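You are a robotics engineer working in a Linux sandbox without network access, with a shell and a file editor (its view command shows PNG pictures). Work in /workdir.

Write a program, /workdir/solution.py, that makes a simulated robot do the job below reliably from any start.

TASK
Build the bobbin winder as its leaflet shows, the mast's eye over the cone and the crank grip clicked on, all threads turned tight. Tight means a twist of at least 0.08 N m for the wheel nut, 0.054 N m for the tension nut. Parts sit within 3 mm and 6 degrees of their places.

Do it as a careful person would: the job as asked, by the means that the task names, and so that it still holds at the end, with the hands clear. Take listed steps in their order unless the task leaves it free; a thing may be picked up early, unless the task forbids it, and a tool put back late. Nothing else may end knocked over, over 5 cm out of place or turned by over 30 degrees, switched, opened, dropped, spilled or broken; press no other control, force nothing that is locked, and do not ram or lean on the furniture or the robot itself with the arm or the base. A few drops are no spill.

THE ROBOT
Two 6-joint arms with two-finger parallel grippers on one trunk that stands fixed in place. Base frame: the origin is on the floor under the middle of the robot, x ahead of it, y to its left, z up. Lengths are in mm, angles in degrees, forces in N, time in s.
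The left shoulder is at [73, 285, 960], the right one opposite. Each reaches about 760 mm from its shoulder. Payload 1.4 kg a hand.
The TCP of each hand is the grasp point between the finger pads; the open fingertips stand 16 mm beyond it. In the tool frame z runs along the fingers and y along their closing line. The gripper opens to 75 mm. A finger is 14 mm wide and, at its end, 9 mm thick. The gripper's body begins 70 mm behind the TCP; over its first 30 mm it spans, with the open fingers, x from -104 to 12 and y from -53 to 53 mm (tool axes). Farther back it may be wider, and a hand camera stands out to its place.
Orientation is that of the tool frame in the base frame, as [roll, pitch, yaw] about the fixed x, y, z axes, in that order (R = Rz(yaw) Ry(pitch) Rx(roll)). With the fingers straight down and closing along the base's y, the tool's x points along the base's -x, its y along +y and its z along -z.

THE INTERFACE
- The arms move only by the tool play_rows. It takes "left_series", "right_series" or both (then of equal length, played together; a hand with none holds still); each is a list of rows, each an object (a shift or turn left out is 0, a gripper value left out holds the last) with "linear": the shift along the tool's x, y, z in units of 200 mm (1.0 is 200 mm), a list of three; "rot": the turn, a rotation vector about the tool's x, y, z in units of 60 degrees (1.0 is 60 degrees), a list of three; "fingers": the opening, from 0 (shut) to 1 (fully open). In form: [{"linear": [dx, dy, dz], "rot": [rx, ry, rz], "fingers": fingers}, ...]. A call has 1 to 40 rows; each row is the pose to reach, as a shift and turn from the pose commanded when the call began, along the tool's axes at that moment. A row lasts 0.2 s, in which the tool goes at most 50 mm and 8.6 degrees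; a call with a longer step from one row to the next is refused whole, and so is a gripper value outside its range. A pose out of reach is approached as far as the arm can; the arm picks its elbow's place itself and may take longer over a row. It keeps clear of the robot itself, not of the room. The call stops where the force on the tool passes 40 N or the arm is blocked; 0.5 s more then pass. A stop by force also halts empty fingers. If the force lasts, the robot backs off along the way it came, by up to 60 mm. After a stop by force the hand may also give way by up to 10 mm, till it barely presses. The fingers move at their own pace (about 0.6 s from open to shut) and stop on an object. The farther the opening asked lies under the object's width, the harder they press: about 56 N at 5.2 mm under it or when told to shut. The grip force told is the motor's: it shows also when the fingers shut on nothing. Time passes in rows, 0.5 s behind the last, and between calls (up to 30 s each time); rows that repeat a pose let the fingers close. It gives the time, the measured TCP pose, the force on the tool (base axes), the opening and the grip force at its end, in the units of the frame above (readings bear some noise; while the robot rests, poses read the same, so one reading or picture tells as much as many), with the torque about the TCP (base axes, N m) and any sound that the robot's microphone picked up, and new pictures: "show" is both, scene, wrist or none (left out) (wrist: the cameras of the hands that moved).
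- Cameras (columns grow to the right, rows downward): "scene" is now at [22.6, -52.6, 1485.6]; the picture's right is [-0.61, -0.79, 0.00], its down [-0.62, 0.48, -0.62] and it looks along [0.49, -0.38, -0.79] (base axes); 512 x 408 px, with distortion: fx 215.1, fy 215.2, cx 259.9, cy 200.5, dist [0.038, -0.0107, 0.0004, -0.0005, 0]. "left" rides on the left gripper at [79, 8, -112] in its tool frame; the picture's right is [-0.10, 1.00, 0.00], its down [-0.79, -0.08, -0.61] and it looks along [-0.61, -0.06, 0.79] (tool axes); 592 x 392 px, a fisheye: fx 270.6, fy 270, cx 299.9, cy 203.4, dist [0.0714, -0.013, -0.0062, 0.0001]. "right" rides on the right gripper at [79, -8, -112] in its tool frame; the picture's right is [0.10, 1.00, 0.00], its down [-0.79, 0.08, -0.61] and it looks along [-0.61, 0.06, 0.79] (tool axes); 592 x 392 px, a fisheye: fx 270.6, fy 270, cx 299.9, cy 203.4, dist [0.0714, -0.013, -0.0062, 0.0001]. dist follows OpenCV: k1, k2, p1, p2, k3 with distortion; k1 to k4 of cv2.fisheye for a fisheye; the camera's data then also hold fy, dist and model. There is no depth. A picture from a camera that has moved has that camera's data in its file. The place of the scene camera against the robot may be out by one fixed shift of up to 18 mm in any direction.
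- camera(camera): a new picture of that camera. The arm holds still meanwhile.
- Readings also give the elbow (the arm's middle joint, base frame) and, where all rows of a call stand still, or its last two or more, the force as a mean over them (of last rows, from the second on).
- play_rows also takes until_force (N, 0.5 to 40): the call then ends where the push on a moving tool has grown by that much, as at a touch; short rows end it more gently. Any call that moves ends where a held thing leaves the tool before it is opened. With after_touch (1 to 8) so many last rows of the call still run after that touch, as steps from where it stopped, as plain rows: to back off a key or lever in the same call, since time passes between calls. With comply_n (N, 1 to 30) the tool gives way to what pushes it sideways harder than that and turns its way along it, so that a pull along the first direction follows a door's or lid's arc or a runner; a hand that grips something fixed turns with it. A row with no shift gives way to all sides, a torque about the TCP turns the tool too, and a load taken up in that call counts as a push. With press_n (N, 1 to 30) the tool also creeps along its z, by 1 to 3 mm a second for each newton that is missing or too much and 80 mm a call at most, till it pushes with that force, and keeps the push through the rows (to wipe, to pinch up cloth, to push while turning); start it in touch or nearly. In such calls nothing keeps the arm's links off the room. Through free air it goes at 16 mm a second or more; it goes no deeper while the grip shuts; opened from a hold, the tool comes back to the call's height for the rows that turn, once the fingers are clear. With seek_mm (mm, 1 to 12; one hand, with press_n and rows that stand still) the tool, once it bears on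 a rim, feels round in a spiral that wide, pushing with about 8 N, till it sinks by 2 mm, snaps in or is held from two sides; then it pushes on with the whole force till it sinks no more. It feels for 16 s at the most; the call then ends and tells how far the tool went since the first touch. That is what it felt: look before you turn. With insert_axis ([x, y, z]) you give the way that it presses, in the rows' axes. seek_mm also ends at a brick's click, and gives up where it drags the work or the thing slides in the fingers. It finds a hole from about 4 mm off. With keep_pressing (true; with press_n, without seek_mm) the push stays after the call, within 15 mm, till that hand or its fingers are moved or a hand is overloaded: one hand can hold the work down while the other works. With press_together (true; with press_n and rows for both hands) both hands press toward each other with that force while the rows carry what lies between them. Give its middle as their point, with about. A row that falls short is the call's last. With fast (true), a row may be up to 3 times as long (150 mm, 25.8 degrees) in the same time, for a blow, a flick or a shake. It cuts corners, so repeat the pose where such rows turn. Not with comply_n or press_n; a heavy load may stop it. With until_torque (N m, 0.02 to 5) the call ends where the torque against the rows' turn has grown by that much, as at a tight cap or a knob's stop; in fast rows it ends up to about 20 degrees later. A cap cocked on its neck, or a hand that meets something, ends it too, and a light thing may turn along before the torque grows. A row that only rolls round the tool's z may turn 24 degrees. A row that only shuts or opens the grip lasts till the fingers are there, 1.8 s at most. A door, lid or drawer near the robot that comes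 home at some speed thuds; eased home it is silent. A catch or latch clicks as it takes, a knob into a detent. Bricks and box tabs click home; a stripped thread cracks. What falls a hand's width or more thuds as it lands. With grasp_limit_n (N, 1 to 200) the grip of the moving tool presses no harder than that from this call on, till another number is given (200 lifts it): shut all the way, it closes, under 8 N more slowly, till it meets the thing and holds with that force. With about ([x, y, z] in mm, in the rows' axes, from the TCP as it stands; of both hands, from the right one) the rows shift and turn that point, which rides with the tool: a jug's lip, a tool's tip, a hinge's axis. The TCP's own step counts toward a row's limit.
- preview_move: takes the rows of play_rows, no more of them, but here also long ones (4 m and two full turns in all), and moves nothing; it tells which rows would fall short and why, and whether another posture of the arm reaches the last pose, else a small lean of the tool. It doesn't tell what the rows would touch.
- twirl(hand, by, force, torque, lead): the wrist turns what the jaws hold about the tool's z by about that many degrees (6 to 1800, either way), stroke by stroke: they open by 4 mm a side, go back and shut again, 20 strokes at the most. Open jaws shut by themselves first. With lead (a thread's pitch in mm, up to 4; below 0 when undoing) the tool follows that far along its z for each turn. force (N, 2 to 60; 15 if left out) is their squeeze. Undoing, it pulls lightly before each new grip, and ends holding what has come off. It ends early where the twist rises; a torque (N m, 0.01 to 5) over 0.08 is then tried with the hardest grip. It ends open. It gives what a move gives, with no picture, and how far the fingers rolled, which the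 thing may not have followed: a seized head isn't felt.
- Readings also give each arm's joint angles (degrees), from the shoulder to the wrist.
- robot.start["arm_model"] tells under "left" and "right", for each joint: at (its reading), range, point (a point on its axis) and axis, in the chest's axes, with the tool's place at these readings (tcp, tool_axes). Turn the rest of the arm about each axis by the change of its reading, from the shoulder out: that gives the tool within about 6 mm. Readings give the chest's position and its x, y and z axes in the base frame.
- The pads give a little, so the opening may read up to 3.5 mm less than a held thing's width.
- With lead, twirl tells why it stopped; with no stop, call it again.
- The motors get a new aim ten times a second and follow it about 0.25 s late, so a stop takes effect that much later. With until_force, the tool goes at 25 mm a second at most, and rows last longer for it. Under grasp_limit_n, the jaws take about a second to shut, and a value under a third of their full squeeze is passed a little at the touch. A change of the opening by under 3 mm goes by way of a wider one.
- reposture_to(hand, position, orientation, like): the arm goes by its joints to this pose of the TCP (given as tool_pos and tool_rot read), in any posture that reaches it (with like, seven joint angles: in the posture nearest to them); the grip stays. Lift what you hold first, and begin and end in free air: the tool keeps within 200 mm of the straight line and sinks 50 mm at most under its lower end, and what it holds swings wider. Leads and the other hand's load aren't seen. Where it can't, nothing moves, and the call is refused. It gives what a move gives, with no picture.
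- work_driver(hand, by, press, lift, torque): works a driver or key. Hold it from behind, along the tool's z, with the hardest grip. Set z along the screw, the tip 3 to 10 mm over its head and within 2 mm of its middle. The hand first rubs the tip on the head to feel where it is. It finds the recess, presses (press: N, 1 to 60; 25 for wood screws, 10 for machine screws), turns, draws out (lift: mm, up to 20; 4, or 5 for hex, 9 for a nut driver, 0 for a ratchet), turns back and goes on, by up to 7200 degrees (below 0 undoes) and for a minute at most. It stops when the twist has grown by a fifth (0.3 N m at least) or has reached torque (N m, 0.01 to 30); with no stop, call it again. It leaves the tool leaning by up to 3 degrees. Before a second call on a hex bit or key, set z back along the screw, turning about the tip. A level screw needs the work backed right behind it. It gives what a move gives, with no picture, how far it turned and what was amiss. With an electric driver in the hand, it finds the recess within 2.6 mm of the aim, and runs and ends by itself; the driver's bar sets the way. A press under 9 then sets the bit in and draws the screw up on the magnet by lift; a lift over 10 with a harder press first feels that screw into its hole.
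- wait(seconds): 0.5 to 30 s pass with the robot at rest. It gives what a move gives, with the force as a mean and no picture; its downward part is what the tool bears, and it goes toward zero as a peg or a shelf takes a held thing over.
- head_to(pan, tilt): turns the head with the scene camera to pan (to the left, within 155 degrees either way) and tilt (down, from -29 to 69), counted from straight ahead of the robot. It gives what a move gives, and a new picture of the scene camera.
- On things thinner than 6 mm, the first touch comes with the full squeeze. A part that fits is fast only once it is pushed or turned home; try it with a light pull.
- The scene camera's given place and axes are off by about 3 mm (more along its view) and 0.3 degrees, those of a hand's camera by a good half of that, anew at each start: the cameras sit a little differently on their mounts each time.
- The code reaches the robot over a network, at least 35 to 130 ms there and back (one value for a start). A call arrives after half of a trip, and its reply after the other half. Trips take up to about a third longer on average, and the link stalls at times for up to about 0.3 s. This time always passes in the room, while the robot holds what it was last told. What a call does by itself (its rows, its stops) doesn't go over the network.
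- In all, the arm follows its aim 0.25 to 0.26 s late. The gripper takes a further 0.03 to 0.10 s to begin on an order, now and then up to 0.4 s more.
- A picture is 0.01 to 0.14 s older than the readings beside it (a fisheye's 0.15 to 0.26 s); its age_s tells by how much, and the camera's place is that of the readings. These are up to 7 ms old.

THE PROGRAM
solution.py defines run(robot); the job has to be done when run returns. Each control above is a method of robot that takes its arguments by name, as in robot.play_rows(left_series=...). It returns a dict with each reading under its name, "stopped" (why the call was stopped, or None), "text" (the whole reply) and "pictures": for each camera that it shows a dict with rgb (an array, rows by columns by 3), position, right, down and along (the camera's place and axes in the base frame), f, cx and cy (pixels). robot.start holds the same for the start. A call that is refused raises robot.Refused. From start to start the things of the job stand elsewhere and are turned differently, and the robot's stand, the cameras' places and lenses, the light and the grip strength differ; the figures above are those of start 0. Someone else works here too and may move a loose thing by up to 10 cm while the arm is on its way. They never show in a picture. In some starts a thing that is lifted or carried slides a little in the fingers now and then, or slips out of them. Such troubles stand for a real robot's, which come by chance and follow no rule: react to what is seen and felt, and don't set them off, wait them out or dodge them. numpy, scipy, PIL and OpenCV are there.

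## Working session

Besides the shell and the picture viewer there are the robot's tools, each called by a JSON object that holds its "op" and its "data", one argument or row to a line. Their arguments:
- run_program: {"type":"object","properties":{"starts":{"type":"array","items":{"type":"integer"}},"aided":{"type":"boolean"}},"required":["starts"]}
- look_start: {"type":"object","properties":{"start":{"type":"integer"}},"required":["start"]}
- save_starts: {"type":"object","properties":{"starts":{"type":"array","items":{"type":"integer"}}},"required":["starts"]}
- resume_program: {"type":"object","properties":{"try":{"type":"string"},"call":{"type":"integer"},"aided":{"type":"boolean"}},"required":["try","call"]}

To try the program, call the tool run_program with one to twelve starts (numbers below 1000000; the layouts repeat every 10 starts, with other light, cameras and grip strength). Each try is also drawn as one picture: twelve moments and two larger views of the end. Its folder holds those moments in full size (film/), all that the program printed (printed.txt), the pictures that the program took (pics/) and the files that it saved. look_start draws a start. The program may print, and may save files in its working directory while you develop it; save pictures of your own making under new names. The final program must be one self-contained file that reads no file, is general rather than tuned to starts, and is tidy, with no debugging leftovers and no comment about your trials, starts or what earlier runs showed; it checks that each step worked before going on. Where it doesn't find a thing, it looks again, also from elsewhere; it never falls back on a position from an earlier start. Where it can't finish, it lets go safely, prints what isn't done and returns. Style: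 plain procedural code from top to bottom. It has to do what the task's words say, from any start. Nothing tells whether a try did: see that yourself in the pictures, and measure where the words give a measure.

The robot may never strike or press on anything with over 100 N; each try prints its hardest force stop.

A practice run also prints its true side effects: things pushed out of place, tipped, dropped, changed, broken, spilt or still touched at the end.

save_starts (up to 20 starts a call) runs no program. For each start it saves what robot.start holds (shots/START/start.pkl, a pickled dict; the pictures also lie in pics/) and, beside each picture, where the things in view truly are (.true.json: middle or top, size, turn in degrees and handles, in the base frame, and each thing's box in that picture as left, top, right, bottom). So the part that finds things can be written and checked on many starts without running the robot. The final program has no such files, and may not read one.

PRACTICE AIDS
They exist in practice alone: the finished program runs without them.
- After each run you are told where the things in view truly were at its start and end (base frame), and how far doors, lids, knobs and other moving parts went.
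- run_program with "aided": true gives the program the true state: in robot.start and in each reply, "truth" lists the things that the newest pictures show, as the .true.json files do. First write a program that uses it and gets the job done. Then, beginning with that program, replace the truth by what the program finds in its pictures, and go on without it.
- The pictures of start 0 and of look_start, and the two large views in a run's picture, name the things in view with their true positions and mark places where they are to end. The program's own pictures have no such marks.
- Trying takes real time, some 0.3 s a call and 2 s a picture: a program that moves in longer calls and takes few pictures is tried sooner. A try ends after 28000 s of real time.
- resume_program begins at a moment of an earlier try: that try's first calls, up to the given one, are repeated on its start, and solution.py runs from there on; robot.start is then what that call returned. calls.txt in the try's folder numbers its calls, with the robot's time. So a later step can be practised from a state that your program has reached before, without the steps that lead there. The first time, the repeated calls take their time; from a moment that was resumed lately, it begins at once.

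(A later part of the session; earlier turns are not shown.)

```bash
cd /workdir; ls; ls src dev runs | head -100; wc -l src/*
```

```text
__pycache__
dev
out
pics
runs
shots
solution.py
src
start0
dev:
__pycache__
aid.py
aims.py
base0.py
bias.py
build.sh
cal1.py
cal2.py
cal3.py
cal4.py
closeups.py
common.py
crops.py
data.py
dimbase.py
dimfit.py
dims.py
dims2.py
dims3.py
dims4.py
exp1.py
exp10.py
exp2.py
exp3.py
exp4.py
exp5.py
exp6.py
exp7.py
exp8.py
exp9.py
findtest.py
fing.py
fing2.py
fing3.py
fits.py
hist.py
hook.py
joints.py
jplot.py
kin.py
l2.sh
lag.py
layouts.py
leaf.py
lg.sh
lib0.py
maps.py
masts.py
masttest.py
mock.py
mont.py
moves.py
old_handle.py
parts0.py
pics.py
plantest.py
put.py
reach.py
resid.py
resid2.py
room0.py
show5.py
show5b.py
showfit.py
showparts.py
showtag.py
sub.py
topview.py
tr.py
vis.py
zoom.py

runs:
002_start1
003_start0
004_start0
005_start0
005_start10
006_start20
006_start21
006_start22
006_start23
006_start24
006_start25
006_start26
006_start27
006_start28
006_start29
007_start3
009_start23
010_start20
010_start23
011_start23
012_start23
013_start23
014_start30
014_start31
014_start32
014_start33
    97 src/a_geometry.py
    78 src/b_kit.py
   412 src/c_arm.py
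   315 src/d_see.py
   249 src/e_room.py
   291 src/f_find.py
   200 src/g_plan.py
   569 src/h_handle.py
  2211 total
```

View /workdir/out/a.png

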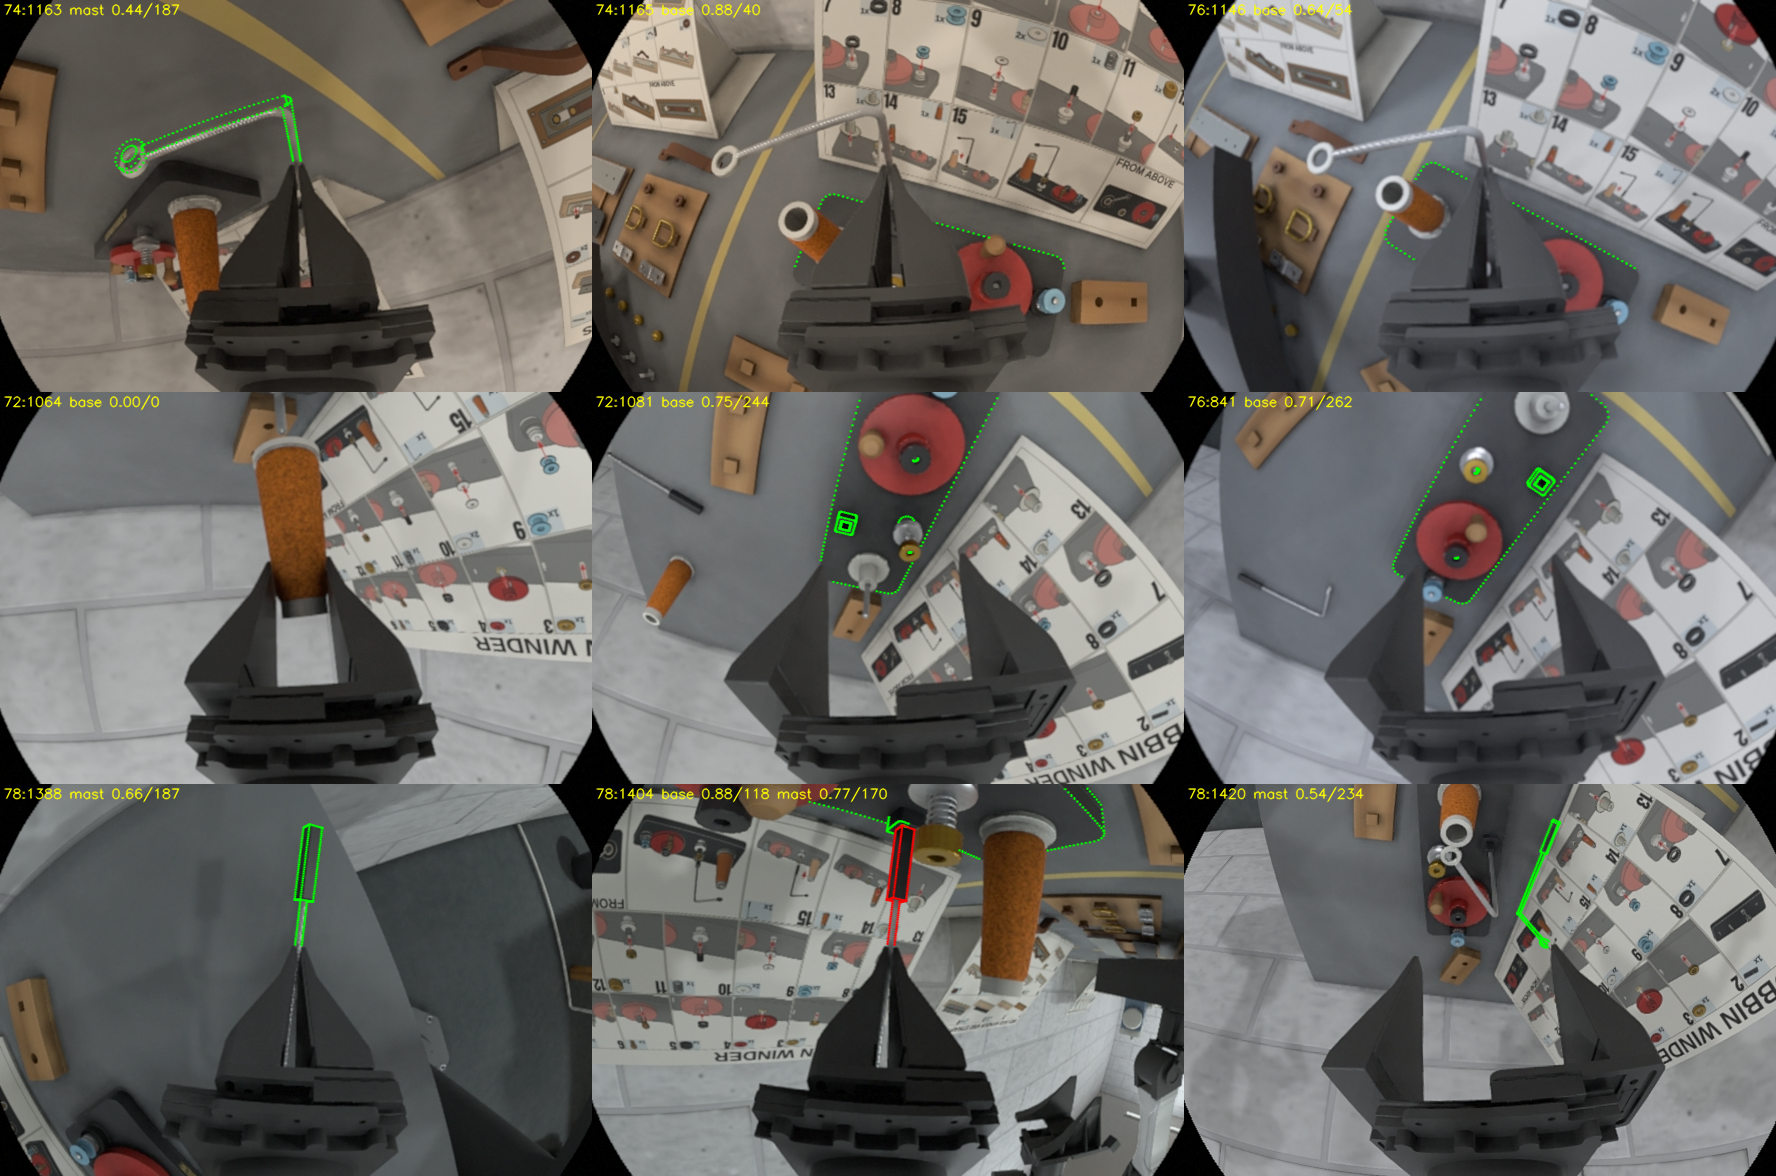

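```bash
cd /workdir; cat src/a_geometry.py src/b_kit.py
```

```text
"""Builds the bobbin winder in the order of its leaflet.

The head camera finds the bench and the winder's base. The hand cameras find the parts by fitting
their outlines, and the same fits calibrate the soft arms. Lengths are in mm; poses are 4 x 4
matrices in the robot's base frame.
"""
from types import SimpleNamespace as Record

import cv2
import numpy as np
from numpy.linalg import inv, norm
from scipy.spatial.transform import Rotation

HANDS = ("left", "right")
TABLE = 740.0
UP = np.array([0.0, 0.0, 1.0])

job = Record()      # all that is known about the robot, the room and the parts during a run


# ------------------------------------------------------------------ geometry

def unit(v):
    return v / np.maximum(norm(v, axis=-1, keepdims=True), 1e-9)


def pose(rotation=np.eye(3), place=(0, 0, 0)):
    rotation, place = np.asarray(rotation, float), np.asarray(place, float)
    T = np.zeros(np.broadcast_shapes(rotation.shape[:-2], place.shape[:-1]) + (4, 4))
    T[..., :3, :3], T[..., :3, 3], T[..., 3, 3] = rotation, place, 1
    return T


def shift(x, y, z):
    return pose(place=np.stack(np.broadcast_arrays(x, y, z), -1))


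def turn(axis, degrees):
    """The pose of a turn about the x, y or z axis."""
    angle = np.radians(degrees)
    i, j = {"x": (1, 2), "y": (2, 0), "z": (0, 1)}[axis]
    T = np.tile(np.eye(4), np.shape(angle) + (1, 1))
    T[..., i, i] = T[..., j, j] = np.cos(angle)
    T[..., j, i], T[..., i, j] = np.sin(angle), -np.sin(angle)
    return T


def motion(step):
    """The pose of six numbers: a rotation vector in degrees and a shift."""
    step = np.asarray(step, float)
    return pose(Rotation.from_rotvec(step[..., :3], degrees=True).as_matrix(), step[..., 3:])


def step_of(T):
    """The six numbers of a pose; the inverse of motion."""
    return np.concatenate([Rotation.from_matrix(T[..., :3, :3]).as_rotvec(degrees=True), T[..., :3, 3]], -1)


def apply(T, points):
    return np.asarray(points, float) @ np.swapaxes(T[..., :3, :3], -1, -2) + (
        T[..., None, :3, 3] if T.ndim > 2 else T[:3, 3])


def heading(v):
    return np.degrees(np.arctan2(v[..., 1], v[..., 0]))


def lean(T):
    """The angle between a pose's z axis and the vertical."""
    return np.degrees(np.arccos(np.clip(T[..., 2, 2], -1, 1)))


def wrap(degrees):
    return (degrees + 180) % 360 - 180


def aligned(a, b):
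    """The shortest turn that takes direction a to direction b."""
    axis = np.cross(unit(a), unit(b))
    return motion(np.r_[unit(axis) * np.degrees(np.arctan2(norm(axis), unit(a) @ unit(b))), 0, 0, 0])


def solid(profile, bore=0.0, at=np.eye(4), half=(0, 0)):
    """A turned body from (radius, height) pairs; with half, a slab with corners of that radius."""
    profile = np.array(profile, float)
    return Record(r=profile[:, 0], z=profile[:, 1], bore=bore, T=at, half=np.array(half, float))


def box(low, high):
    middle, half = np.add(low, high) / 2, np.subtract(high, low) / 2
    return solid([(0.1, low[2]), (0.1, high[2])], at=shift(middle[0], middle[1], 0), half=half[:2])


def bar(start, end, radius):
    along = np.subtract(end, start, dtype=float)
    return solid([(radius, 0), (radius, norm(along))], at=shift(*start) @ aligned(UP, along))


# ------------------------------------------------------------------ the kit

# Places on the winder's base, in its own frame.
PLATE = 20.0
AXLE, PIN, POST, HOLE, SOCKET = (52.0, 0.0), (108.2, 0.0), (-25.0, -25.0), (-95.0, -5.0), (-40.0, 33.0)
AXLE_TOP, PIN_TOP, POST_TOP, COLLAR_TOP, SOCKET_TOP = 57.0, 33.0, 64.2, 31.8, 30.0
CRANK, CRANK_TOP = (32.0, 0.0), 23.1       # the crank pin, on the wheel
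MAST_FOOT, MAST_TOP, MAST_EYE = 44.0, 155.5, np.subtract(HOLE, SOCKET)
STAND = 13.0        # the height of the board's stands


def ring(radius, height, bore):
    return [solid([(radius, 0.7), (radius, height)], bore)]


SHAPES = {
    "base": [solid([(12.4, 2.4), (12.4, PLATE)], half=(117.6, 37.6)),
             solid([(4.65, PLATE - 0.02), (4.65, PLATE + 0.02)], 4.6, shift(*HOLE, 0)),
             solid([(8, PLATE), (8, COLLAR_TOP), (2.8, COLLAR_TOP), (2.8, POST_TOP - 0.6), (2.2, POST_TOP)], at=shift(*POST, 0)),
             solid([(4, PLATE), (4, 51), (3, 51), (3, AXLE_TOP - 0.6), (2.4, AXLE_TOP)], at=shift(*AXLE, 0)),
             solid([(2.9, PLATE), (2.9, PIN_TOP)], at=shift(*PIN, 0)),
             solid([(2, PLATE), (2, SOCKET_TOP)], at=shift(*SOCKET, 0), half=(6.7, 6.7)),
             solid([(0.2, SOCKET_TOP - 0.02), (0.2, SOCKET_TOP + 0.02)], 0.1, shift(*SOCKET, 0), half=(4.4, 4.4))],
    "board": [solid([(0.1, 0.5), (0.1, 6)], half=(90, 25))] + [box((x - 6, -6, 6), (x + 6, 6, STAND)) for x in (-60, 0, 60)],
    "block": [solid([(0.1, 0.5), (0.1, 22)], half=(46, 22))],
    "washer": ring(10.7, 5, 4.5),
    "wheel": [solid([(41.7, 1), (41.7, 9.9), (12.9, 9.9), (12.9, 26)], 4.2),
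              solid([(2.45, 9.9), (2.45, CRANK_TOP)], at=shift(*CRANK, 0))],
    "wheel nut": ring(10.9, 11, 3.3),
    "crank grip": [solid([(5.9, 0.4), (5.9, 12), (8.3, 21.9), (8.4, 29.8), (4.9, 34)])],
    "spindle": [solid([(12.5, 0), (12.5, 2.5), (8.9, 2.5), (8.9, 22.4), (2.7, 22.4), (2.7, 37)])],
    "tyre": ring(13.5, 9, 9.5),
    "bobbin": [solid([(10.1, 0.7), (10.1, 1.4), (4.5, 1.4), (4.5, 11.3), (10.1, 11.3), (10.1, 12)], 3.1)],
    "disc": [solid([(6, 0), (13.2, 2.8), (13.2, 3.7), (6, 5)], 3.1)],
    "spring": ring(5.4, 16, 4.0),
    "tension nut": ring(8.7, 10, 3.5),
    "rod": [solid([(4.4, 0), (4.4, 13), (3, 13), (3, 85)])],
    "seat": [solid([(22.9, 0.6), (22.9, 3.1), (11.3, 3.1), (9.5, 28)], 3.2)],
    "cone": [solid([(19.1, 0), (19.1, 3.3), (19.4, 3.3), (13.3, 87.4), (12.4, 87.4), (12.4, 95)], 8.2)],
    "mast": [box((-4, -4, 0), (4, 4, MAST_FOOT)), bar((0, 0, MAST_FOOT), (0, 0, MAST_TOP), 2),
             bar((0, 0, MAST_TOP), (*0.9 * MAST_EYE, MAST_TOP), 2), solid([(7, -1.6), (7, 1.6)], 3.8, shift(*MAST_EYE, MAST_TOP))],
}

# Colours, as logarithms: how much lighter (0 for any lightness), redder and yellower than the table.
WOOD, BRASS, STEEL, BLACK = (0, 0.29, 0.37), (0, 0.25, 0.84), (0.25, 0, 0), (-0.65, 0, 0)
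LOOKS = {"board": WOOD, "block": WOOD, "washer": BRASS, "wheel": (0, 1.02, 0.07), "wheel nut": BLACK, "crank grip": WOOD,
         "spindle": STEEL, "tyre": BLACK, "bobbin": (0, -0.26, -0.12), "disc": (0.4, 0.02, 0.01), "spring": STEEL,
         "tension nut": BRASS, "rod": (0, 0.05, 0.03), "seat": (0.4, 0.01, 0.05), "cone": (0, 0.62, 0.81), "mast": (0, 0, 0)}


WEIGHTS = {"wheel": 0.6, "spindle": 0.5, "mast": 0.35, "rod": 0.2, "cone": 0.25}      # N; the other parts weigh little


def placed(shape, T):
    return [Record(**{**vars(s), "T": T @ s.T}) for s in shape]


def step(kind, host, at, mouth, rest, top=None, twist=0.0):
    """A step of the leaflet: on its host, the part enters at the height mouth and comes to rest; top is the host's highest point there."""
    return Record(kind=kind, host=host, at=at, mouth=mouth, rest=rest, top=top or mouth, twist=twist)


STEPS = [step("washer", "base", AXLE, AXLE_TOP, PLATE),
         step("wheel", "base", AXLE, AXLE_TOP, 25.0),
         step("wheel nut", "base", AXLE, AXLE_TOP, 51.0, twist=0.08),
         step("crank grip", "wheel", CRANK, CRANK_TOP, 10.0),
         step("spindle", "base", PIN, PIN_TOP, PLATE),
         step("tyre", "spindle", (0, 0), 22.4, 4.0, top=37.0),
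         step("bobbin", "spindle", (0, 0), 37.0, 22.4),
         step("disc", "base", POST, POST_TOP, 32.0),
         step("disc", "base", POST, POST_TOP, 37.0),
         step("spring", "base", POST, POST_TOP, 42.0),
         step("tension nut", "base", POST, POST_TOP, 58.0, twist=0.054),
         step("rod", "base", HOLE, PLATE, 6.0),
         step("seat", "rod", (0, 0), 85.0, 14.0),
         step("cone", "rod", (0, 0), 85.0, 18.0),
         step("mast", "base", SOCKET, SOCKET_TOP, 10.0)]
```

```bash
cd /workdir; cat src/c_arm.py
```

```text
# ------------------------------------------------------------------ the arms

# Joints, in degrees: azimuth, shoulder, elbow, wrist pitch, wrist yaw and roll.
JOINT_LOW = np.array([-120, -80, 28, -84, -83, -113.0])
JOINT_HIGH = np.array([120, 110, 160, 84, 83, 113.0])
UPPER_ARM, FOREARM, FOREARM_CRANK, WRIST = 264.0, 252.24, 13.76, 74.0
FLANGE_TO_TCP = shift(-44, 0, -166.3) @ turn("y", 180)
SAG = np.array([0, 0.25, -0.14, 0.3, 1.1, 0])       # degrees per 100 mm of the hand's lever

# An arm's faults: offsets of its six joints, the turn and shift of its camera, the lean of its foot.
USUAL_FAULT = np.array([0, -1.7, 1.5, -1.4, 0, 0, 0, 0, 0, 0, 0, 0, 0, -0.5])
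FAULT_SPREAD = np.array([0.9, 1.2, 0.9, 1.5, 1.8, 2.2, 0.25, 0.25, 0.25, 1.6, 1.6, 2.2, 0.8, 1.0])
AS_READ = np.zeros(14)


def other(hand):
    return HANDS[hand == "left"]


def shoulder(hand):
    return np.array([60.0, 300.0 if hand == "left" else -300.0, 960.0])


def root(hand, fault):
    fault = job.arms[hand].fault if fault is None else fault
    return shift(*shoulder(hand)) @ turn("x", fault[..., 12]) @ turn("y", fault[..., 13])


def links(hand, q, fault=None):
    """The frames of the six joints and, last, of the tool."""
    q = np.moveaxis(np.asarray(q, float), -1, 0)
    frames = [root(hand, fault) @ turn("z", q[0])]
    for offset, axis, angle in (((20, 0, 0), "y", q[1]), ((0, 0, UPPER_ARM), "y", q[2] - 90),
                                ((245, 0, 60), "y", q[3] - 90), ((0, 0, -WRIST), "x", q[4]), ((0, 0, 0), "z", q[5])):
        frames.append(frames[-1] @ shift(*offset) @ turn(axis, angle))
    return frames + [frames[-1] @ FLANGE_TO_TCP]


def tool_at(hand, q, fault=None):
    return links(hand, q, fault)[-1]


def joints_for(hand, T, fault=None):
    """The angles of the links that put the tool at T, or stretch toward it."""
    flange = inv(root(hand, fault)) @ T @ inv(FLANGE_TO_TCP)
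    centre = flange[..., :3, 3]
    azimuth = heading(centre)
    M = turn("z", -azimuth) @ flange
    pitch = np.arctan2(M[..., 0, 2], M[..., 2, 2])
    out = np.hypot(centre[..., 0], centre[..., 1]) + WRIST * np.sin(pitch) - 20
    high = centre[..., 2] + WRIST * np.cos(pitch)
    bend = np.arccos(np.clip((out ** 2 + high ** 2 - UPPER_ARM ** 2 - FOREARM ** 2) / (2 * UPPER_ARM * FOREARM), -1, 1))
    upper = np.degrees(np.arctan2(out, high) - np.arctan2(FOREARM * np.sin(bend), UPPER_ARM + FOREARM * np.cos(bend)))
    elbow = np.degrees(bend) + FOREARM_CRANK
    return np.stack([azimuth, upper, elbow, np.degrees(pitch) - upper - elbow + 180,
                     -np.degrees(np.arcsin(np.clip(M[..., 1, 2], -1, 1))), heading(M[..., 1, 1::-1])], -1)


def jacobian(hand, q, point):
    """How far a point of the tool moves for one degree of each joint (6 x 3)."""
    frames = links(hand, q)
    place = (frames[-1] @ np.r_[point, 1])[..., :3]
    return np.radians(np.stack([np.cross(F[..., :3, axis], place - F[..., :3, 3])
                                for F, axis in zip(frames, (2, 1, 1, 1, 0, 2))], -2))


def levers(hand, q):
    """The lever of the hand's weight about each joint, in units of 100 mm."""
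    return -np.degrees(jacobian(hand, q, (-44, 0, -130))[..., 2]) / 100


def bend(hand, q, play=0.0, fault=None):
    """How far the links truly lie from the joint readings."""
    fault = job.arms[hand].fault if fault is None else fault
    return fault[..., :6] + SAG * levers(hand, q) + np.r_[play, 0, 0, 0, 0, 0]


def tool(hand):
    """Where the tool truly is."""
    arm = job.arms[hand]
    return tool_at(hand, arm.q + bend(hand, arm.q, arm.play))


def room_in_joints(hand, q):
    """Degrees from these true joints to the nearest limit; negative where the pose is out of reach."""
    q = q - job.arms[hand].fault[:6]
    return np.minimum(q - JOINT_LOW, JOINT_HIGH - q).min(-1)


def pointing(yaw, tilt):
    """The tool's orientation with the fingers down, tilted forward toward the direction yaw."""
    return turn("z", yaw) @ turn("y", 180 - np.asarray(tilt))


# ------------------------------------------------------------------ keeping clear

# Balls that fill the hand: x, y, z and radius in the tool frame; a finger's y counts from its pad.
FINGER_BALLS = np.array([(x, r, z, r) for z, r, xs in (
    (11.5, 4.5, (2.5, -2.5)), (5, 4.5, (2.5, -2.5)), (-1, 4.5, (2.5, -6, -14, -22, -30.5)), (-10, 4.5, (2.5, -8, -19, -30)),
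    (-21, 7.5, (0.5, -15, -31, -46.5)), (-43, 11, (-2, -25, -48, -72)), (-58, 13, (-3, -31, -60, -88))) for x in xs])
FINGER_STEPS = [(-34, 3), (-52, -15), (-80, -35), (-97, -48)]      # x and z of the corners that stand out behind a fingertip
HAND_BALLS = np.array([(x, y, -86, 18) for x in (-89, -61, -33, -4) for y in (-38, -13, 13, 38)]
                      + [(-44, 0, -122, 48), (-44, 0, -166, 45), (25, 0, -130, 12), (55, 0, -126, 14), (87, 0, -120, 26)])


def part_balls(shape):
    balls = []
    for s in shape:
        z = np.linspace(s.z[0], s.z[-1], int((s.z[-1] - s.z[0]) / 8) + 2)
        r = np.interp(z, s.z, s.r) + s.half.max()
        for height, radius in zip(z, r):
            angles = np.radians(np.arange(0, 360, 30 if radius > 15 else 90 if radius > 6 else 360))
            ball = min(radius, 6)
            rim = (radius - ball) * np.column_stack([np.cos(angles), np.sin(angles), 0 * angles]) + height * UP
            balls.append(np.column_stack([apply(s.T, rim), np.full(len(rim), ball)]))
    return np.vstack(balls)


def hand_balls(width, load=None):
    """The balls of a hand at this opening, with a load (shape, pose in the hand) if given."""
    finger = FINGER_BALLS + [0, width / 2, 0, 0]
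    balls = [finger, finger * [1, -1, 1, 1], HAND_BALLS]
    return np.vstack(balls + ([part_balls(placed(*load))] if load else []))


def arm_balls(hand, q, in_hand):
    """Middles (pose, ball, 3) and radii of the balls that fill an arm at these true joints."""
    frames = links(hand, q)
    elbow, wrist = frames[2][..., None, :3, 3], frames[3][..., None, :3, 3]
    forearm = elbow + np.linspace(0, 1, 6)[:, None] * (wrist - elbow)
    motor = apply(frames[3], [(50, 0, -WRIST)])
    return (np.concatenate([apply(frames[-1], in_hand[:, :3]), forearm, motor], -2),
            np.r_[in_hand[:, 3], np.full(6, 55), 48])


def load_of(hand):
    part = job.arms[hand].holds
    return (part.shape, part.in_hand) if part else None


def slabs_of(solids):
    """Rounded slabs (inverse pose, half sides, corner radius, half height, padding) that fill these padded solids."""
    return [(inv(s.T @ shift(0, 0, (s.z[i] + s.z[i + 1]) / 2)), s.half, max(s.r[i:i + 2]), (s.z[i + 1] - s.z[i]) / 2, pad)
            for s, pad in solids for i in range(len(s.z) - 1) if s.z[i + 1] - s.z[i] > 0.5]


def obstacles(hand=None, skip=(), room=True, parked=False):
    """The slabs of the room, the things that aren't held or skipped and, given a hand, the other arm."""
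    solids = job.room + job.unknown if room else []
    for thing in job.things:
        if thing.T is not None and not any(thing is t for t in list(skip) + [arm.holds for arm in job.arms.values()]):
            solids += [(s, 0.0) for s in placed(thing.shape, thing.T)]
    slabs = slabs_of(solids)
    if hand:
        hand = other(hand)
        middles, radii = arm_balls(hand, joints_for(hand, parking(hand) if parked else tool(hand)), hand_balls(75))
        slabs += [(shift(*-m), np.zeros(2), 0, 0, r + (12 if r > 15 else 3)) for m, r in zip(middles, radii)]
    return slabs


def clearance(middles, radii, slabs, enough=40.0):
    """For each pose and each slab, the least gap between the pose's balls and that slab, up to enough."""
    flat, count = middles.reshape(-1, 3), len(radii)
    gaps, radii = np.full((len(slabs), len(flat) // count), enough), np.resize(radii, len(flat))
    low, high = (flat - radii[:, None]).min(0) - enough, (flat + radii[:, None]).max(0) + enough
    for least, (back, half, corner, tall, pad) in zip(gaps, slabs):
        centre = -back[:3, 3] @ back[:3, :3]
        extent = abs(back[:3, :3].T) @ np.r_[half + corner, tall] + pad
        if np.any(centre - extent > high) or np.any(centre + extent < low):
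            continue
        near = np.flatnonzero(abs(flat[:, 2] - centre[2]) < extent[2] + radii + enough)
        local = abs(apply(back, flat[near]))
        side = local[:, :2] - half
        out = np.hypot(*np.maximum(side, 0).T) + np.minimum(np.maximum(*side.T), 0) - corner
        over = local[:, 2] - tall
        gap = np.hypot(np.maximum(out, 0), np.maximum(over, 0)) + np.minimum(np.maximum(out, over), 0)
        np.minimum.at(least, near // count, gap - pad - radii[near])
    return gaps.T.reshape(middles.shape[:-2] + (len(slabs),))


def gaps_at(hand, tools, width, slabs, load=None):
    """The arm's gaps to the slabs at each of these tool poses; -99 where it can't reach."""
    q = joints_for(hand, tools)
    reached = room_in_joints(hand, q) > 0
    gaps = np.full(reached.shape + (len(slabs),), -99.0)
    if reached.any():
        gaps[reached] = clearance(*arm_balls(hand, q[reached], hand_balls(width, load)), slabs)
    return gaps


def find_path(hand, goal, width):
    """True joints from here to goal, through as few free points as it takes, or None."""
    start, slabs = joints_for(hand, tool(hand)), obstacles(hand)
    balls = hand_balls(max(width, job.arms[hand].width), load_of(hand))
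    ends, radii = arm_balls(hand, np.array([start, goal]), balls)
    end_gaps = clearance(ends, radii, slabs)

    def free(a, b, margin):
        middles, _ = arm_balls(hand, np.linspace(a, b, int(abs(b - a).max() / 1.5) + 2), balls)
        away = norm(middles[:, None, 0] - ends[:, 0], axis=-1)[..., None]
        return np.all(clearance(middles, radii, slabs) > np.minimum((end_gaps + margin / 180 * away).min(1) - 2, margin))

    if free(start, goal, 22):
        return [start, goal]
    for count, margin, raised in ((1, 22, False), (2, 22, True), (2, 22, False), (2, 12, True), (2, 12, False), (3, 8, False)):
        share = np.sort(job.rng.uniform(0, 1, (150, count, 1)), 1)
        scatter = job.rng.uniform(0.3, 1.6, (150, 1, 1)) * job.rng.normal([0, -12, 3, 0, 0, 0], [7, 10, 12, 14, 7, 12], (150, count, 6))
        ways = start + share * (goal - start) + scatter
        if raised:
            ways = joints_for(hand, pose(place=job.rng.normal([-15, 0, 90], [35, 35, 40], (150, 2, 3))) @ tool_at(hand, [start, goal]))
        ways = np.clip(ways, JOINT_LOW + 5, JOINT_HIGH - 5)
        ways = ways[clearance(*arm_balls(hand, ways, balls), slabs).min((1, 2)) > margin]
        paths = sorted(([start, *way, goal] for way in ways), key=lambda p: norm(np.diff(p, axis=0), axis=1).sum())
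        for path in paths[:40]:
            if all(free(a, b, margin) for a, b in zip(path, path[1:])):
                return path
    return None


# ------------------------------------------------------------------ moving

FRICTION = np.array([0.23, 0.36, 0.28, 0.22, 0.22, 0.2])       # degrees by which a link trails its aim
DROOP = np.array([0, 0, -0.1, 0, 0, 0])
STIFFNESS = np.array([1.4, 1.4, 1.4, 0.175, 0.175, 0.175])      # N m per degree
BACKLASH = 0.11


class Trouble(Exception):
    """A step did not go as planned."""


def note_readings(reply):
    for hand, arm in job.arms.items():
        T = pose(Rotation.from_euler("xyz", reply[hand + "_tool_rot"], degrees=True).as_matrix(), reply[hand + "_tool_pos"])
        q = joints_for(hand, T, AS_READ)
        if arm.q is not None:
            arm.play = np.clip(arm.play - (q - arm.q)[0], -BACKLASH, BACKLASH)
        arm.q, arm.width = q, reply[hand + "_grip_width"]
        if arm.aim is None or reply.get("stopped"):
            arm.aim, arm.goal, arm.led, arm.way = T, tool(hand), q, np.zeros(6)
    job.heard += [line for line in reply["text"].splitlines() if line.startswith("heard")]
    return reply


def call(control, **arguments):
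    try:
        return note_readings(getattr(job.robot, control)(**arguments))
    except job.robot.Refused as refusal:
        raise Trouble(f"{control} was refused: {refusal}") from refusal


def take_over(hand, reply):
    """Makes the pose that the arm has reached its commanded pose."""
    job.arms[hand].aim = None
    note_readings(reply)
    try:
        return call("reposture_to", hand=hand, position=reply[hand + "_tool_pos"], orientation=reply[hand + "_tool_rot"])
    except Trouble:
        return reply


def play(hand, aims, width=None, **options):
    """Plays one row for each set of joint aims; steps that are too long for a row are split."""
    arm, poses = job.arms[hand], []
    for T in tool_at(hand, np.array(aims), AS_READ):
        last = poses[-1] if poses else arm.aim
        step = step_of(inv(last) @ T)
        count = int(max(norm(step[:3]) / 8, norm(step[3:]) / 46)) + 1
        poses += [last @ motion(step * (i + 1) / count) for i in range(count)]
    for first in range(0, len(poses), 40):
        steps = step_of(inv(arm.aim) @ np.array(poses[first:first + 40]))
        rows = [{"linear": (s[3:] / 200).tolist(), "rot": (s[:3] / 60).tolist()} for s in steps]
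        if width is not None:
            for row in rows:
                row["fingers"] = float(np.clip(width / 75, 0, 1))
        arm.aim = poses[first:first + 40][-1]
        reply = call("play_rows", **{hand + "_series": rows}, **options)
        if "out of reach" in reply["text"] and not reply["stopped"]:
            reply = {**take_over(hand, reply), "stopped": "a pose was out of reach"}
        if reply["stopped"]:
            break
    return reply


def yielding(hand, q, point, forces):
    """The degrees by which the joints give way to a force on a point of the tool."""
    return np.sum(np.degrees(jacobian(hand, q, point)) * forces[..., None, :], -1) / 1000 / STIFFNESS


def force_through(hand, true, width=None, **options):
    """Aims at these joints in turn, ahead of their friction, whatever the tool meets; it presses about 0.5 N per mm."""
    arm, aims = job.arms[hand], []
    carried = yielding(hand, true, arm.holds.in_hand[:3, 3], WEIGHTS.get(arm.holds.kind, 0.05) * UP) if arm.holds else 0 * true
    for q, extra in zip(true - bend(hand, true - bend(hand, true)), carried):
        arm.way, arm.led = np.clip(arm.way + (q - arm.led) / 0.06, -1, 1), q
        aims.append(q + extra + DROOP + FRICTION * arm.way)
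    arm.goal = tool_at(hand, true[-1])
    return play(hand, [*aims, aims[-1]], width, **options)


def follow(hand, true, width=None):
    """Leads the links through these angles in free air."""
    arm = job.arms[hand]
    reply = force_through(hand, true, width)
    if reply["stopped"]:
        raise Trouble(f"the {hand} arm was stopped: {reply['stopped']}")
    if norm((tool(hand) - arm.goal)[:3, 3]) > 14:
        take_over(hand, reply)
        raise Trouble(f"something holds the {hand} arm back")


def line(hand, start, end, step):
    """Joints along the straight way between two tool poses, about step mm apart."""
    turning, moving = step_of(inv(start) @ end)[:3], end[:3, 3] - start[:3, 3]
    count = int(max(norm(moving) / step, norm(turning) / (0.25 * step + 1))) + 1
    share = np.arange(1, count + 1)[:, None] / count
    true = joints_for(hand, pose(place=share * moving) @ start @ motion(share * np.r_[turning, 0, 0, 0]))
    if not np.all(room_in_joints(hand, true) > -1.5):
        raise Trouble(f"the {hand} arm can't reach that far")
    return true


def slide(hand, T, step=12.0, width=None):
    follow(hand, line(hand, tool(hand), T, step), width)


def way_down(hand, T, rise):
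    """Joints that come straight down to T from rise mm above it, after each has taken up its friction."""
    true = joints_for(hand, shift(0, 0, np.linspace(rise, 0, int(rise / 1.5) + 2)) @ T)
    swerve = np.maximum(0.4 - abs(true[2] - true[0]), 0) * np.sign(true[-1] - true[0] + 0.01)
    true[:2] -= [swerve, swerve / 2]
    return np.vstack([line(hand, tool(hand), shift(0, 0, rise - 1) @ T, 8), true[:1], true])


def arrive(hand, T, within=1.3):
    aim = T
    for _ in range(3):
        follow(hand, way_down(hand, aim, 6))
        miss = (T - tool(hand))[:3, 3]
        if norm(miss) < within:
            return
        aim = shift(*np.clip(0.8 * miss, -1.5, 1.5)) @ aim


def press(hand, T, step=2.5):
    return force_through(hand, line(hand, job.arms[hand].goal, T, step))


def loaded(hand, tools, point, forces):
    """Joints to aim at, so that a point of the tool pushes with these forces when the tool is at these poses."""
    q = joints_for(hand, tools)
    return q + yielding(hand, q, point, forces)


def push_down(hand, point, newtons):
    return force_through(hand, loaded(hand, tool(hand), point, -newtons * np.minimum(np.linspace(0.15, 1.3, 9), 1)[:, None] * UP))


def land(hand, T, point, newtons):
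    """Comes down on the pose T, in which this point of the tool should touch something, and presses straight down."""
    near = way_down(hand, shift(0, 0, 1.5) @ T, 4)
    force_through(hand, np.vstack([near, near[[-1, -1]], loaded(hand, T, point, -newtons * np.array([0.3, 0.6, 1, 1, 1])[:, None] * UP)]))


def relax(hand):
    """Stops pressing."""
    arm = job.arms[hand]
    arm.goal, arm.led, arm.way = tool(hand), arm.q, np.zeros(6)
    play(hand, [arm.q + DROOP] * 2)


def travel(hand, T, width=None):
    """Takes the tool to T on a free way."""
    if not is_parked(other(hand)) and not np.allclose(T, parking(hand)):
        travel(other(hand), parking(other(hand)))
    goal = joints_for(hand, T)
    path = find_path(hand, goal, width or 0) if room_in_joints(hand, goal) > -1.5 else None
    if path is None:
        raise Trouble(f"no free way for the {hand} arm")
    rows = []
    for a, b in zip(path, path[1:]):
        tools = tool_at(hand, np.linspace(a, b, 9))
        steps = step_of(inv(tools[:-1]) @ tools[1:])
        count = int(max(norm(steps[:, :3], axis=1).sum() / 5.5, norm(steps[:, 3:], axis=1).sum() / 26)) + 2
        share = np.arange(1, count + 1) / count
        rows.append(a + (share - 0.09 * np.sin(2 * np.pi * share))[:, None] * (b - a))
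    follow(hand, np.vstack(rows), width)


def grip(hand, width, force=200.0):
    """Sets the opening; the arm holds still."""
    rows = [{"fingers": float(np.clip(width / 75, 0, 1))}] * 2
    return call("play_rows", **{hand + "_series": rows}, grasp_limit_n=float(force))


def has_hold(hand):
    return job.arms[hand].width > 0.9


def parking(hand):
    return shift(*shoulder(hand) + [170, 0, 50]) @ pointing(0, 12)


def is_parked(hand):
    return norm(tool(hand)[:3, 3] - parking(hand)[:3, 3]) < 25


def park(hand):
    if not is_parked(hand):
        travel(hand, parking(hand))
```

```bash
cd /workdir; cat src/g_plan.py
```

```text
# ------------------------------------------------------------------ choosing a grasp

# For each kind: its width where it is held, and how far over its foot the fingers' lowest corner may be.
GRIPS = {"washer": (22, [-2]), "wheel": (26, [13]), "wheel nut": (22, [2]), "crank grip": (17, [17]),
         "spindle": (18, [12]), "tyre": (27, [2]), "bobbin": (20, [1]), "disc": (26, [-2]), "spring": (11, [4]),
         "tension nut": (18, [2]), "rod": (6, [35, 50, 65]), "seat": (20, [10]), "cone": (29, [45, 62]),
         "mast": (4, [48, 70, 95, 120])}
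MAST_ARM_HOLDS = [SHAPES["mast"][2].T @ shift(0, 0, along) for along in (10, 25, 40)]
TILTS, SPINS = np.r_[-150:-20:10, -20:60:5, 60:151:10], np.arange(0, 360, 10.0)
PAD = 9.0           # from the TCP to the middle of the fingertips
MARGIN = 14.0       # by which the fingers open wider than a part
LIFT = 40.0
HOPELESS = 200.0    # a cost at which a move isn't tried


def grasps_of(part, T):
    """Tool poses in the frame of a part at T, by hold and tilt, and by spin."""
    holds = [shift(0, 0, low) for low in GRIPS[part.kind][1]] + (MAST_ARM_HOLDS if part.kind == "mast" else [])
    holds = np.array([hold @ turn("z", heading((T @ hold)[2])) for hold in holds])
    height = 7 * (abs(np.cos(np.radians(TILTS))) + abs(np.sin(np.radians(TILTS))))
    tilted = shift(0, 0, height) @ pointing(0, TILTS) @ shift(0, 0, -PAD)
    return (holds[:, None, None] @ turn("z", SPINS) @ tilted[:, None]).reshape(-1, len(SPINS), 4, 4)


def floor_under(points, below, part):
    """The height of the table, or of the highest flat top lower than below, under each point."""
    floor = np.full(points.shape[:-1], TABLE)
    for thing in job.things:
        for s in placed(thing.shape[:1], thing.T) if thing is not part and upright(thing) else ():
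            if s.r[0] + s.half.min() > 20:
                top = s.T[2, 3] + s.z[1]
                over = norm(np.maximum(abs(apply(inv(s.T), points)[..., :2]) - s.half, 0), axis=-1) < s.r[0] + 2
                floor = np.where(over & (top < below), np.maximum(floor, top), floor)
    return floor


def over_floor(tools, part):
    """How far the tools must be raised to clear what the part lies on, and how far the fingertips then reach under their middle."""
    half = GRIPS[part.kind][0] / 2
    tips = apply(tools, [(x, side * (half + y), 16) for y in (1, 6) for side in (1, -1) for x in (7, -7)]
                 + [(x, side * (half + 10), z) for side in (1, -1) for x, z in FINGER_STEPS])
    middle = apply(tools, [(0, 0, PAD)])[..., 2]
    floor = floor_under(tips, middle + 2, part)
    lift = np.maximum((floor - tips[..., 2]).max(-1), 0)
    higher = np.maximum(tips[..., :2, 2].min(-1), tips[..., 2:4, 2].min(-1))
    return lift, np.maximum(middle[..., 0], floor.max(-1) + 3) - lift - higher


def tools_for(part, T, grasps):
    return shift(0, 0, over_floor(T @ grasps, part)[0]) @ T @ grasps


def backed_off(tools):
    return shift(0, 0, 12) @ tools @ shift(0, 0, -40)


def crowding(middles, radii, slabs):
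    """The cost of coming near the slabs; the first axis counts the poses along one way."""
    return 30 * np.sum(np.exp(-np.maximum(clearance(middles, radii, slabs, 15.0).min(0), -12) / 3) - np.exp(-5), -1)


def rate_tools(hand, tools, part, rise, slabs, own=()):
    """The cost of coming to each tool pose with open fingers, and of going up from it by rise."""
    ways = np.array([shift(0, 0, 4) @ tools, tools @ shift(0, 0, -18), backed_off(tools)]
                    + [shift(0, 0, up) @ tools for up in np.linspace(0, rise, int(rise / 30) + 2)[1:]])
    q = joints_for(hand, ways)
    room, cost = room_in_joints(hand, q).min(0), np.full(tools.shape[:-2], np.inf)
    fine = (room > 0) & (tools[..., 2, 2] < 0.1)
    for some in np.array_split(np.flatnonzero(fine), fine.sum() // 400 + 1) if fine.any() else ():
        joints, count = q.reshape(len(ways), -1, 6)[:, some], 2 * len(FINGER_BALLS)
        middles, radii = arm_balls(hand, joints, hand_balls(GRIPS[part.kind][0] + MARGIN))
        cost.flat[some] = (crowding(middles[..., :count, :], radii[:count], slabs[1:]) + crowding(middles[:3], radii, own)
                           + crowding(middles[..., count:, :], radii[count:] + 3, slabs)
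                           + np.maximum(8 - room.flat[some], 0) + np.sum((joints[0, :, 4:] / (45, 75)) ** 2, -1))
    return cost


def rate_sight(hand, tools, spots, part):
    """The cost of what stands between the hand's camera and these spots."""
    eyes = (tools @ mount(hand))[..., :3, 3]
    return 1.5 * np.maximum(8 - sight_gaps(eyes, spots[..., None, :], obstacles(skip=[part], room=False)), 0)


def rate_taking(hand, part, T, skip=()):
    """The grasps with which a part at T can be taken, and their costs."""
    grasps = grasps_of(part, T)
    tools, bite = tools_for(part, T, grasps), over_floor(T @ grasps, part)[1]
    cost, fine = np.full(bite.shape, np.inf), bite > 0.3
    cost[fine] = 40 * np.exp(-bite[fine] / 1.2) + rate_tools(
        hand, tools[fine], part, LIFT, obstacles(hand, [part, *skip], parked=True), slabs_of([(s, 0) for s in placed(part.shape, T)]))
    fine = cost < HOPELESS
    if fine.any():
        cost[fine] += rate_sight(hand, tools[fine], apply(tools[fine], [(0, 0, PAD)])[:, 0], part)
    if len(part.shape) == 1:
        fine &= cost == cost.min(1, keepdims=True)
    order = np.argsort(cost[fine])[:200]
    return grasps[fine][order], cost[fine][order]


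def rate_aiming(hand, grasps):
    """The cost of guiding a part's foot in these grasps: the camera must show it, and steeply."""
    eye = grasps @ mount(hand)
    slant = np.degrees(np.arccos(unit(eye[..., :3, 3])[..., 2]))
    sideways, down, _ = np.moveaxis(unit(inv(eye)[..., :3, 3]), -1, 0)
    return ((slant / 55) ** 8 + (norm(grasps[..., :3, 3], axis=-1) / 50) ** 2
            + 200 * np.maximum(np.maximum(down - 0.15, -0.55 - down), np.maximum(abs(sideways) - 0.4, 0)))


def rate_putting(hand, part, grasps, goal):
    """The cost of bringing the part to each of the goal's poses (columns) in each grasp (rows)."""
    tools = goal.poses @ grasps[:, None]
    cost = rate_tools(hand, tools, part, goal.rise, obstacles(hand, [part], parked=True)) + goal.costs
    fine = cost < HOPELESS
    if goal.step and fine.any():
        up = shift(0, 0, goal.step.mouth - goal.step.rest + 4)
        cost[fine] += rate_sight(hand, up @ tools[fine], (up @ goal.poses[0])[:3, 3], part)
        cost += rate_aiming(hand, grasps)[:, None]
    return cost


def with_stroke(cost):
    """Adds to the cost of each spin that of turning on clockwise from it."""
    ahead = np.maximum.accumulate([np.roll(cost, k, -1) for k in range(1, 17)])
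    return cost + 0.6 * np.minimum(ahead - np.minimum(cost, HOPELESS), 60).clip(0).mean(0)


def rate_carrying(part, T, goal):
    """For each of the goal's poses, the best plan to bring the part there from T."""
    plans = [Record(cost=np.inf, to=to) for to in goal.poses]
    for hand in HANDS:
        grasps, taking = rate_taking(hand, part, T)
        if len(grasps):
            putting = rate_putting(hand, part, grasps, goal)
            costs = taking[:, None] + (with_stroke(putting) if goal.step and goal.step.twist else putting)
            for plan, column in zip(plans, costs.T):
                if column.min() < plan.cost:
                    vars(plan).update(cost=column.min(), hand=hand, grasp=grasps[np.argmin(column)])
    return sorted(plans, key=lambda plan: plan.cost)


def goal_of(step, part):
    """The poses in which a step may leave its part, with their costs and the height to come down from."""
    yaws, costs = SPINS, 0.0
    if step.kind == "wheel":
        yaws = np.arange(100.0, 261, 20)
        costs = (abs(wrap(heading(job.base.T[:3, 0]) + yaws - heading(-job.base.T[:3, 3]))) / 60) ** 2
    if step.kind == "mast":
        yaws = np.array([yaw for yaw in (0, 90, 180, 270) if yaw not in part.wrong_yaws[-1:]])
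        costs = 30.0 * (yaws != 0)
    place = apply(first(step.host).T, (*step.at, step.rest))
    return Record(poses=pose(job.base.T[:3, :3], place) @ turn("z", yaws), costs=costs, rise=step.top - step.rest + 15, step=step)


def free_places(part, count):
    """A goal of some poses in which the part can rest on the table, away from everything else."""
    rests = np.eye(4)[None]
    if part.kind == "wheel":
        rests = turn("z", np.arange(0, 360, 45))
    if part.kind == "mast":
        rests = (turn("z", np.arange(0, 360, 20))[:, None] @ shift(-90, 0, 5.6) @ turn("y", 91)
                 @ turn("z", np.array([94, -94]) - heading(MAST_EYE))).reshape(-1, 4, 4)
    x, y = np.meshgrid(np.arange(-400, -20, 20.0), np.arange(60 - job.wall, -10, 20.0))
    poses = (job.bench @ shift(x.ravel(), y.ravel(), 0)[:, None] @ rests).reshape(-1, 4, 4)
    poses[:, 2, 3] += TABLE - job.bench[2, 3]
    poses = np.random.default_rng(len(job.sightings)).permutation(poses)[:4000]
    balls = part_balls(part.shape)
    middles = apply(poses, balls[:, :3])
    gaps = clearance(middles, balls[:, 3], obstacles(skip=[part])[1:], 70.0).min(-1)
    reach = np.min([norm(middles.mean(1) - shoulder(hand), axis=-1) for hand in HANDS], 0)
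    costs = 40 * np.exp(-gaps / 14) + 100 * (~on_bench(middles, 25).all(1) | (middles[..., 0].min(1) < 270) | (gaps < 12))
    chosen = np.argsort(np.round((costs + ((reach - 460) / 60) ** 2) / 5), kind="stable")[:count]
    return Record(poses=poses[chosen], costs=costs[chosen], rise=LIFT, step=None)


def plan_detour(part, goal):
    """The best plan to lay the part down elsewhere, with the cost of taking it on from there to the goal."""
    plans = [plan for plan in rate_carrying(part, part.T, free_places(part, 60 if part.kind == "mast" else 12))[:14] if plan.cost < HOPELESS]
    for plan in plans:
        plan.onward = min(rate_carrying(part, plan.to, goal)[0].cost, HOPELESS) if goal else 0.0
    return min(plans, key=lambda plan: plan.cost + plan.onward, default=None)


def hindrance(part):
    """The loose thing that lies on the part or on the base, or badly hinders taking the part, or None."""
    def cost_without(skip):
        return min(np.min(rate_taking(hand, part, part.T, skip)[1], initial=HOPELESS) for hand in HANDS)

    balls, cost = part_balls(placed(part.shape, part.T)), cost_without([])
    over_base = np.vstack([part_balls(placed([bar((-110, y, 10), (120, y, 10), 6)], job.base.T)) for y in (-48, -24, 0, 24, 48)])
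    balls = np.vstack([balls, over_base])
    for thing in sorted(job.things, key=lambda t: t.kind != "mast"):
        if thing is not part and thing.kind in GRIPS and thing.T is not None and thing.seat is None:
            slabs = slabs_of([(s, 0) for s in placed(thing.shape, thing.T)])
            on_top = clearance(balls[:, :3] + np.arange(4, 60, 5)[:, None, None] * UP, balls[:, 3], slabs).min() < 1
            near = norm(middle_of(thing) - middle_of(part)) < 220
            if on_top and not upright(thing) or near and cost > 30 and cost_without([thing]) < cost - 25:
                return thing
    return None
```

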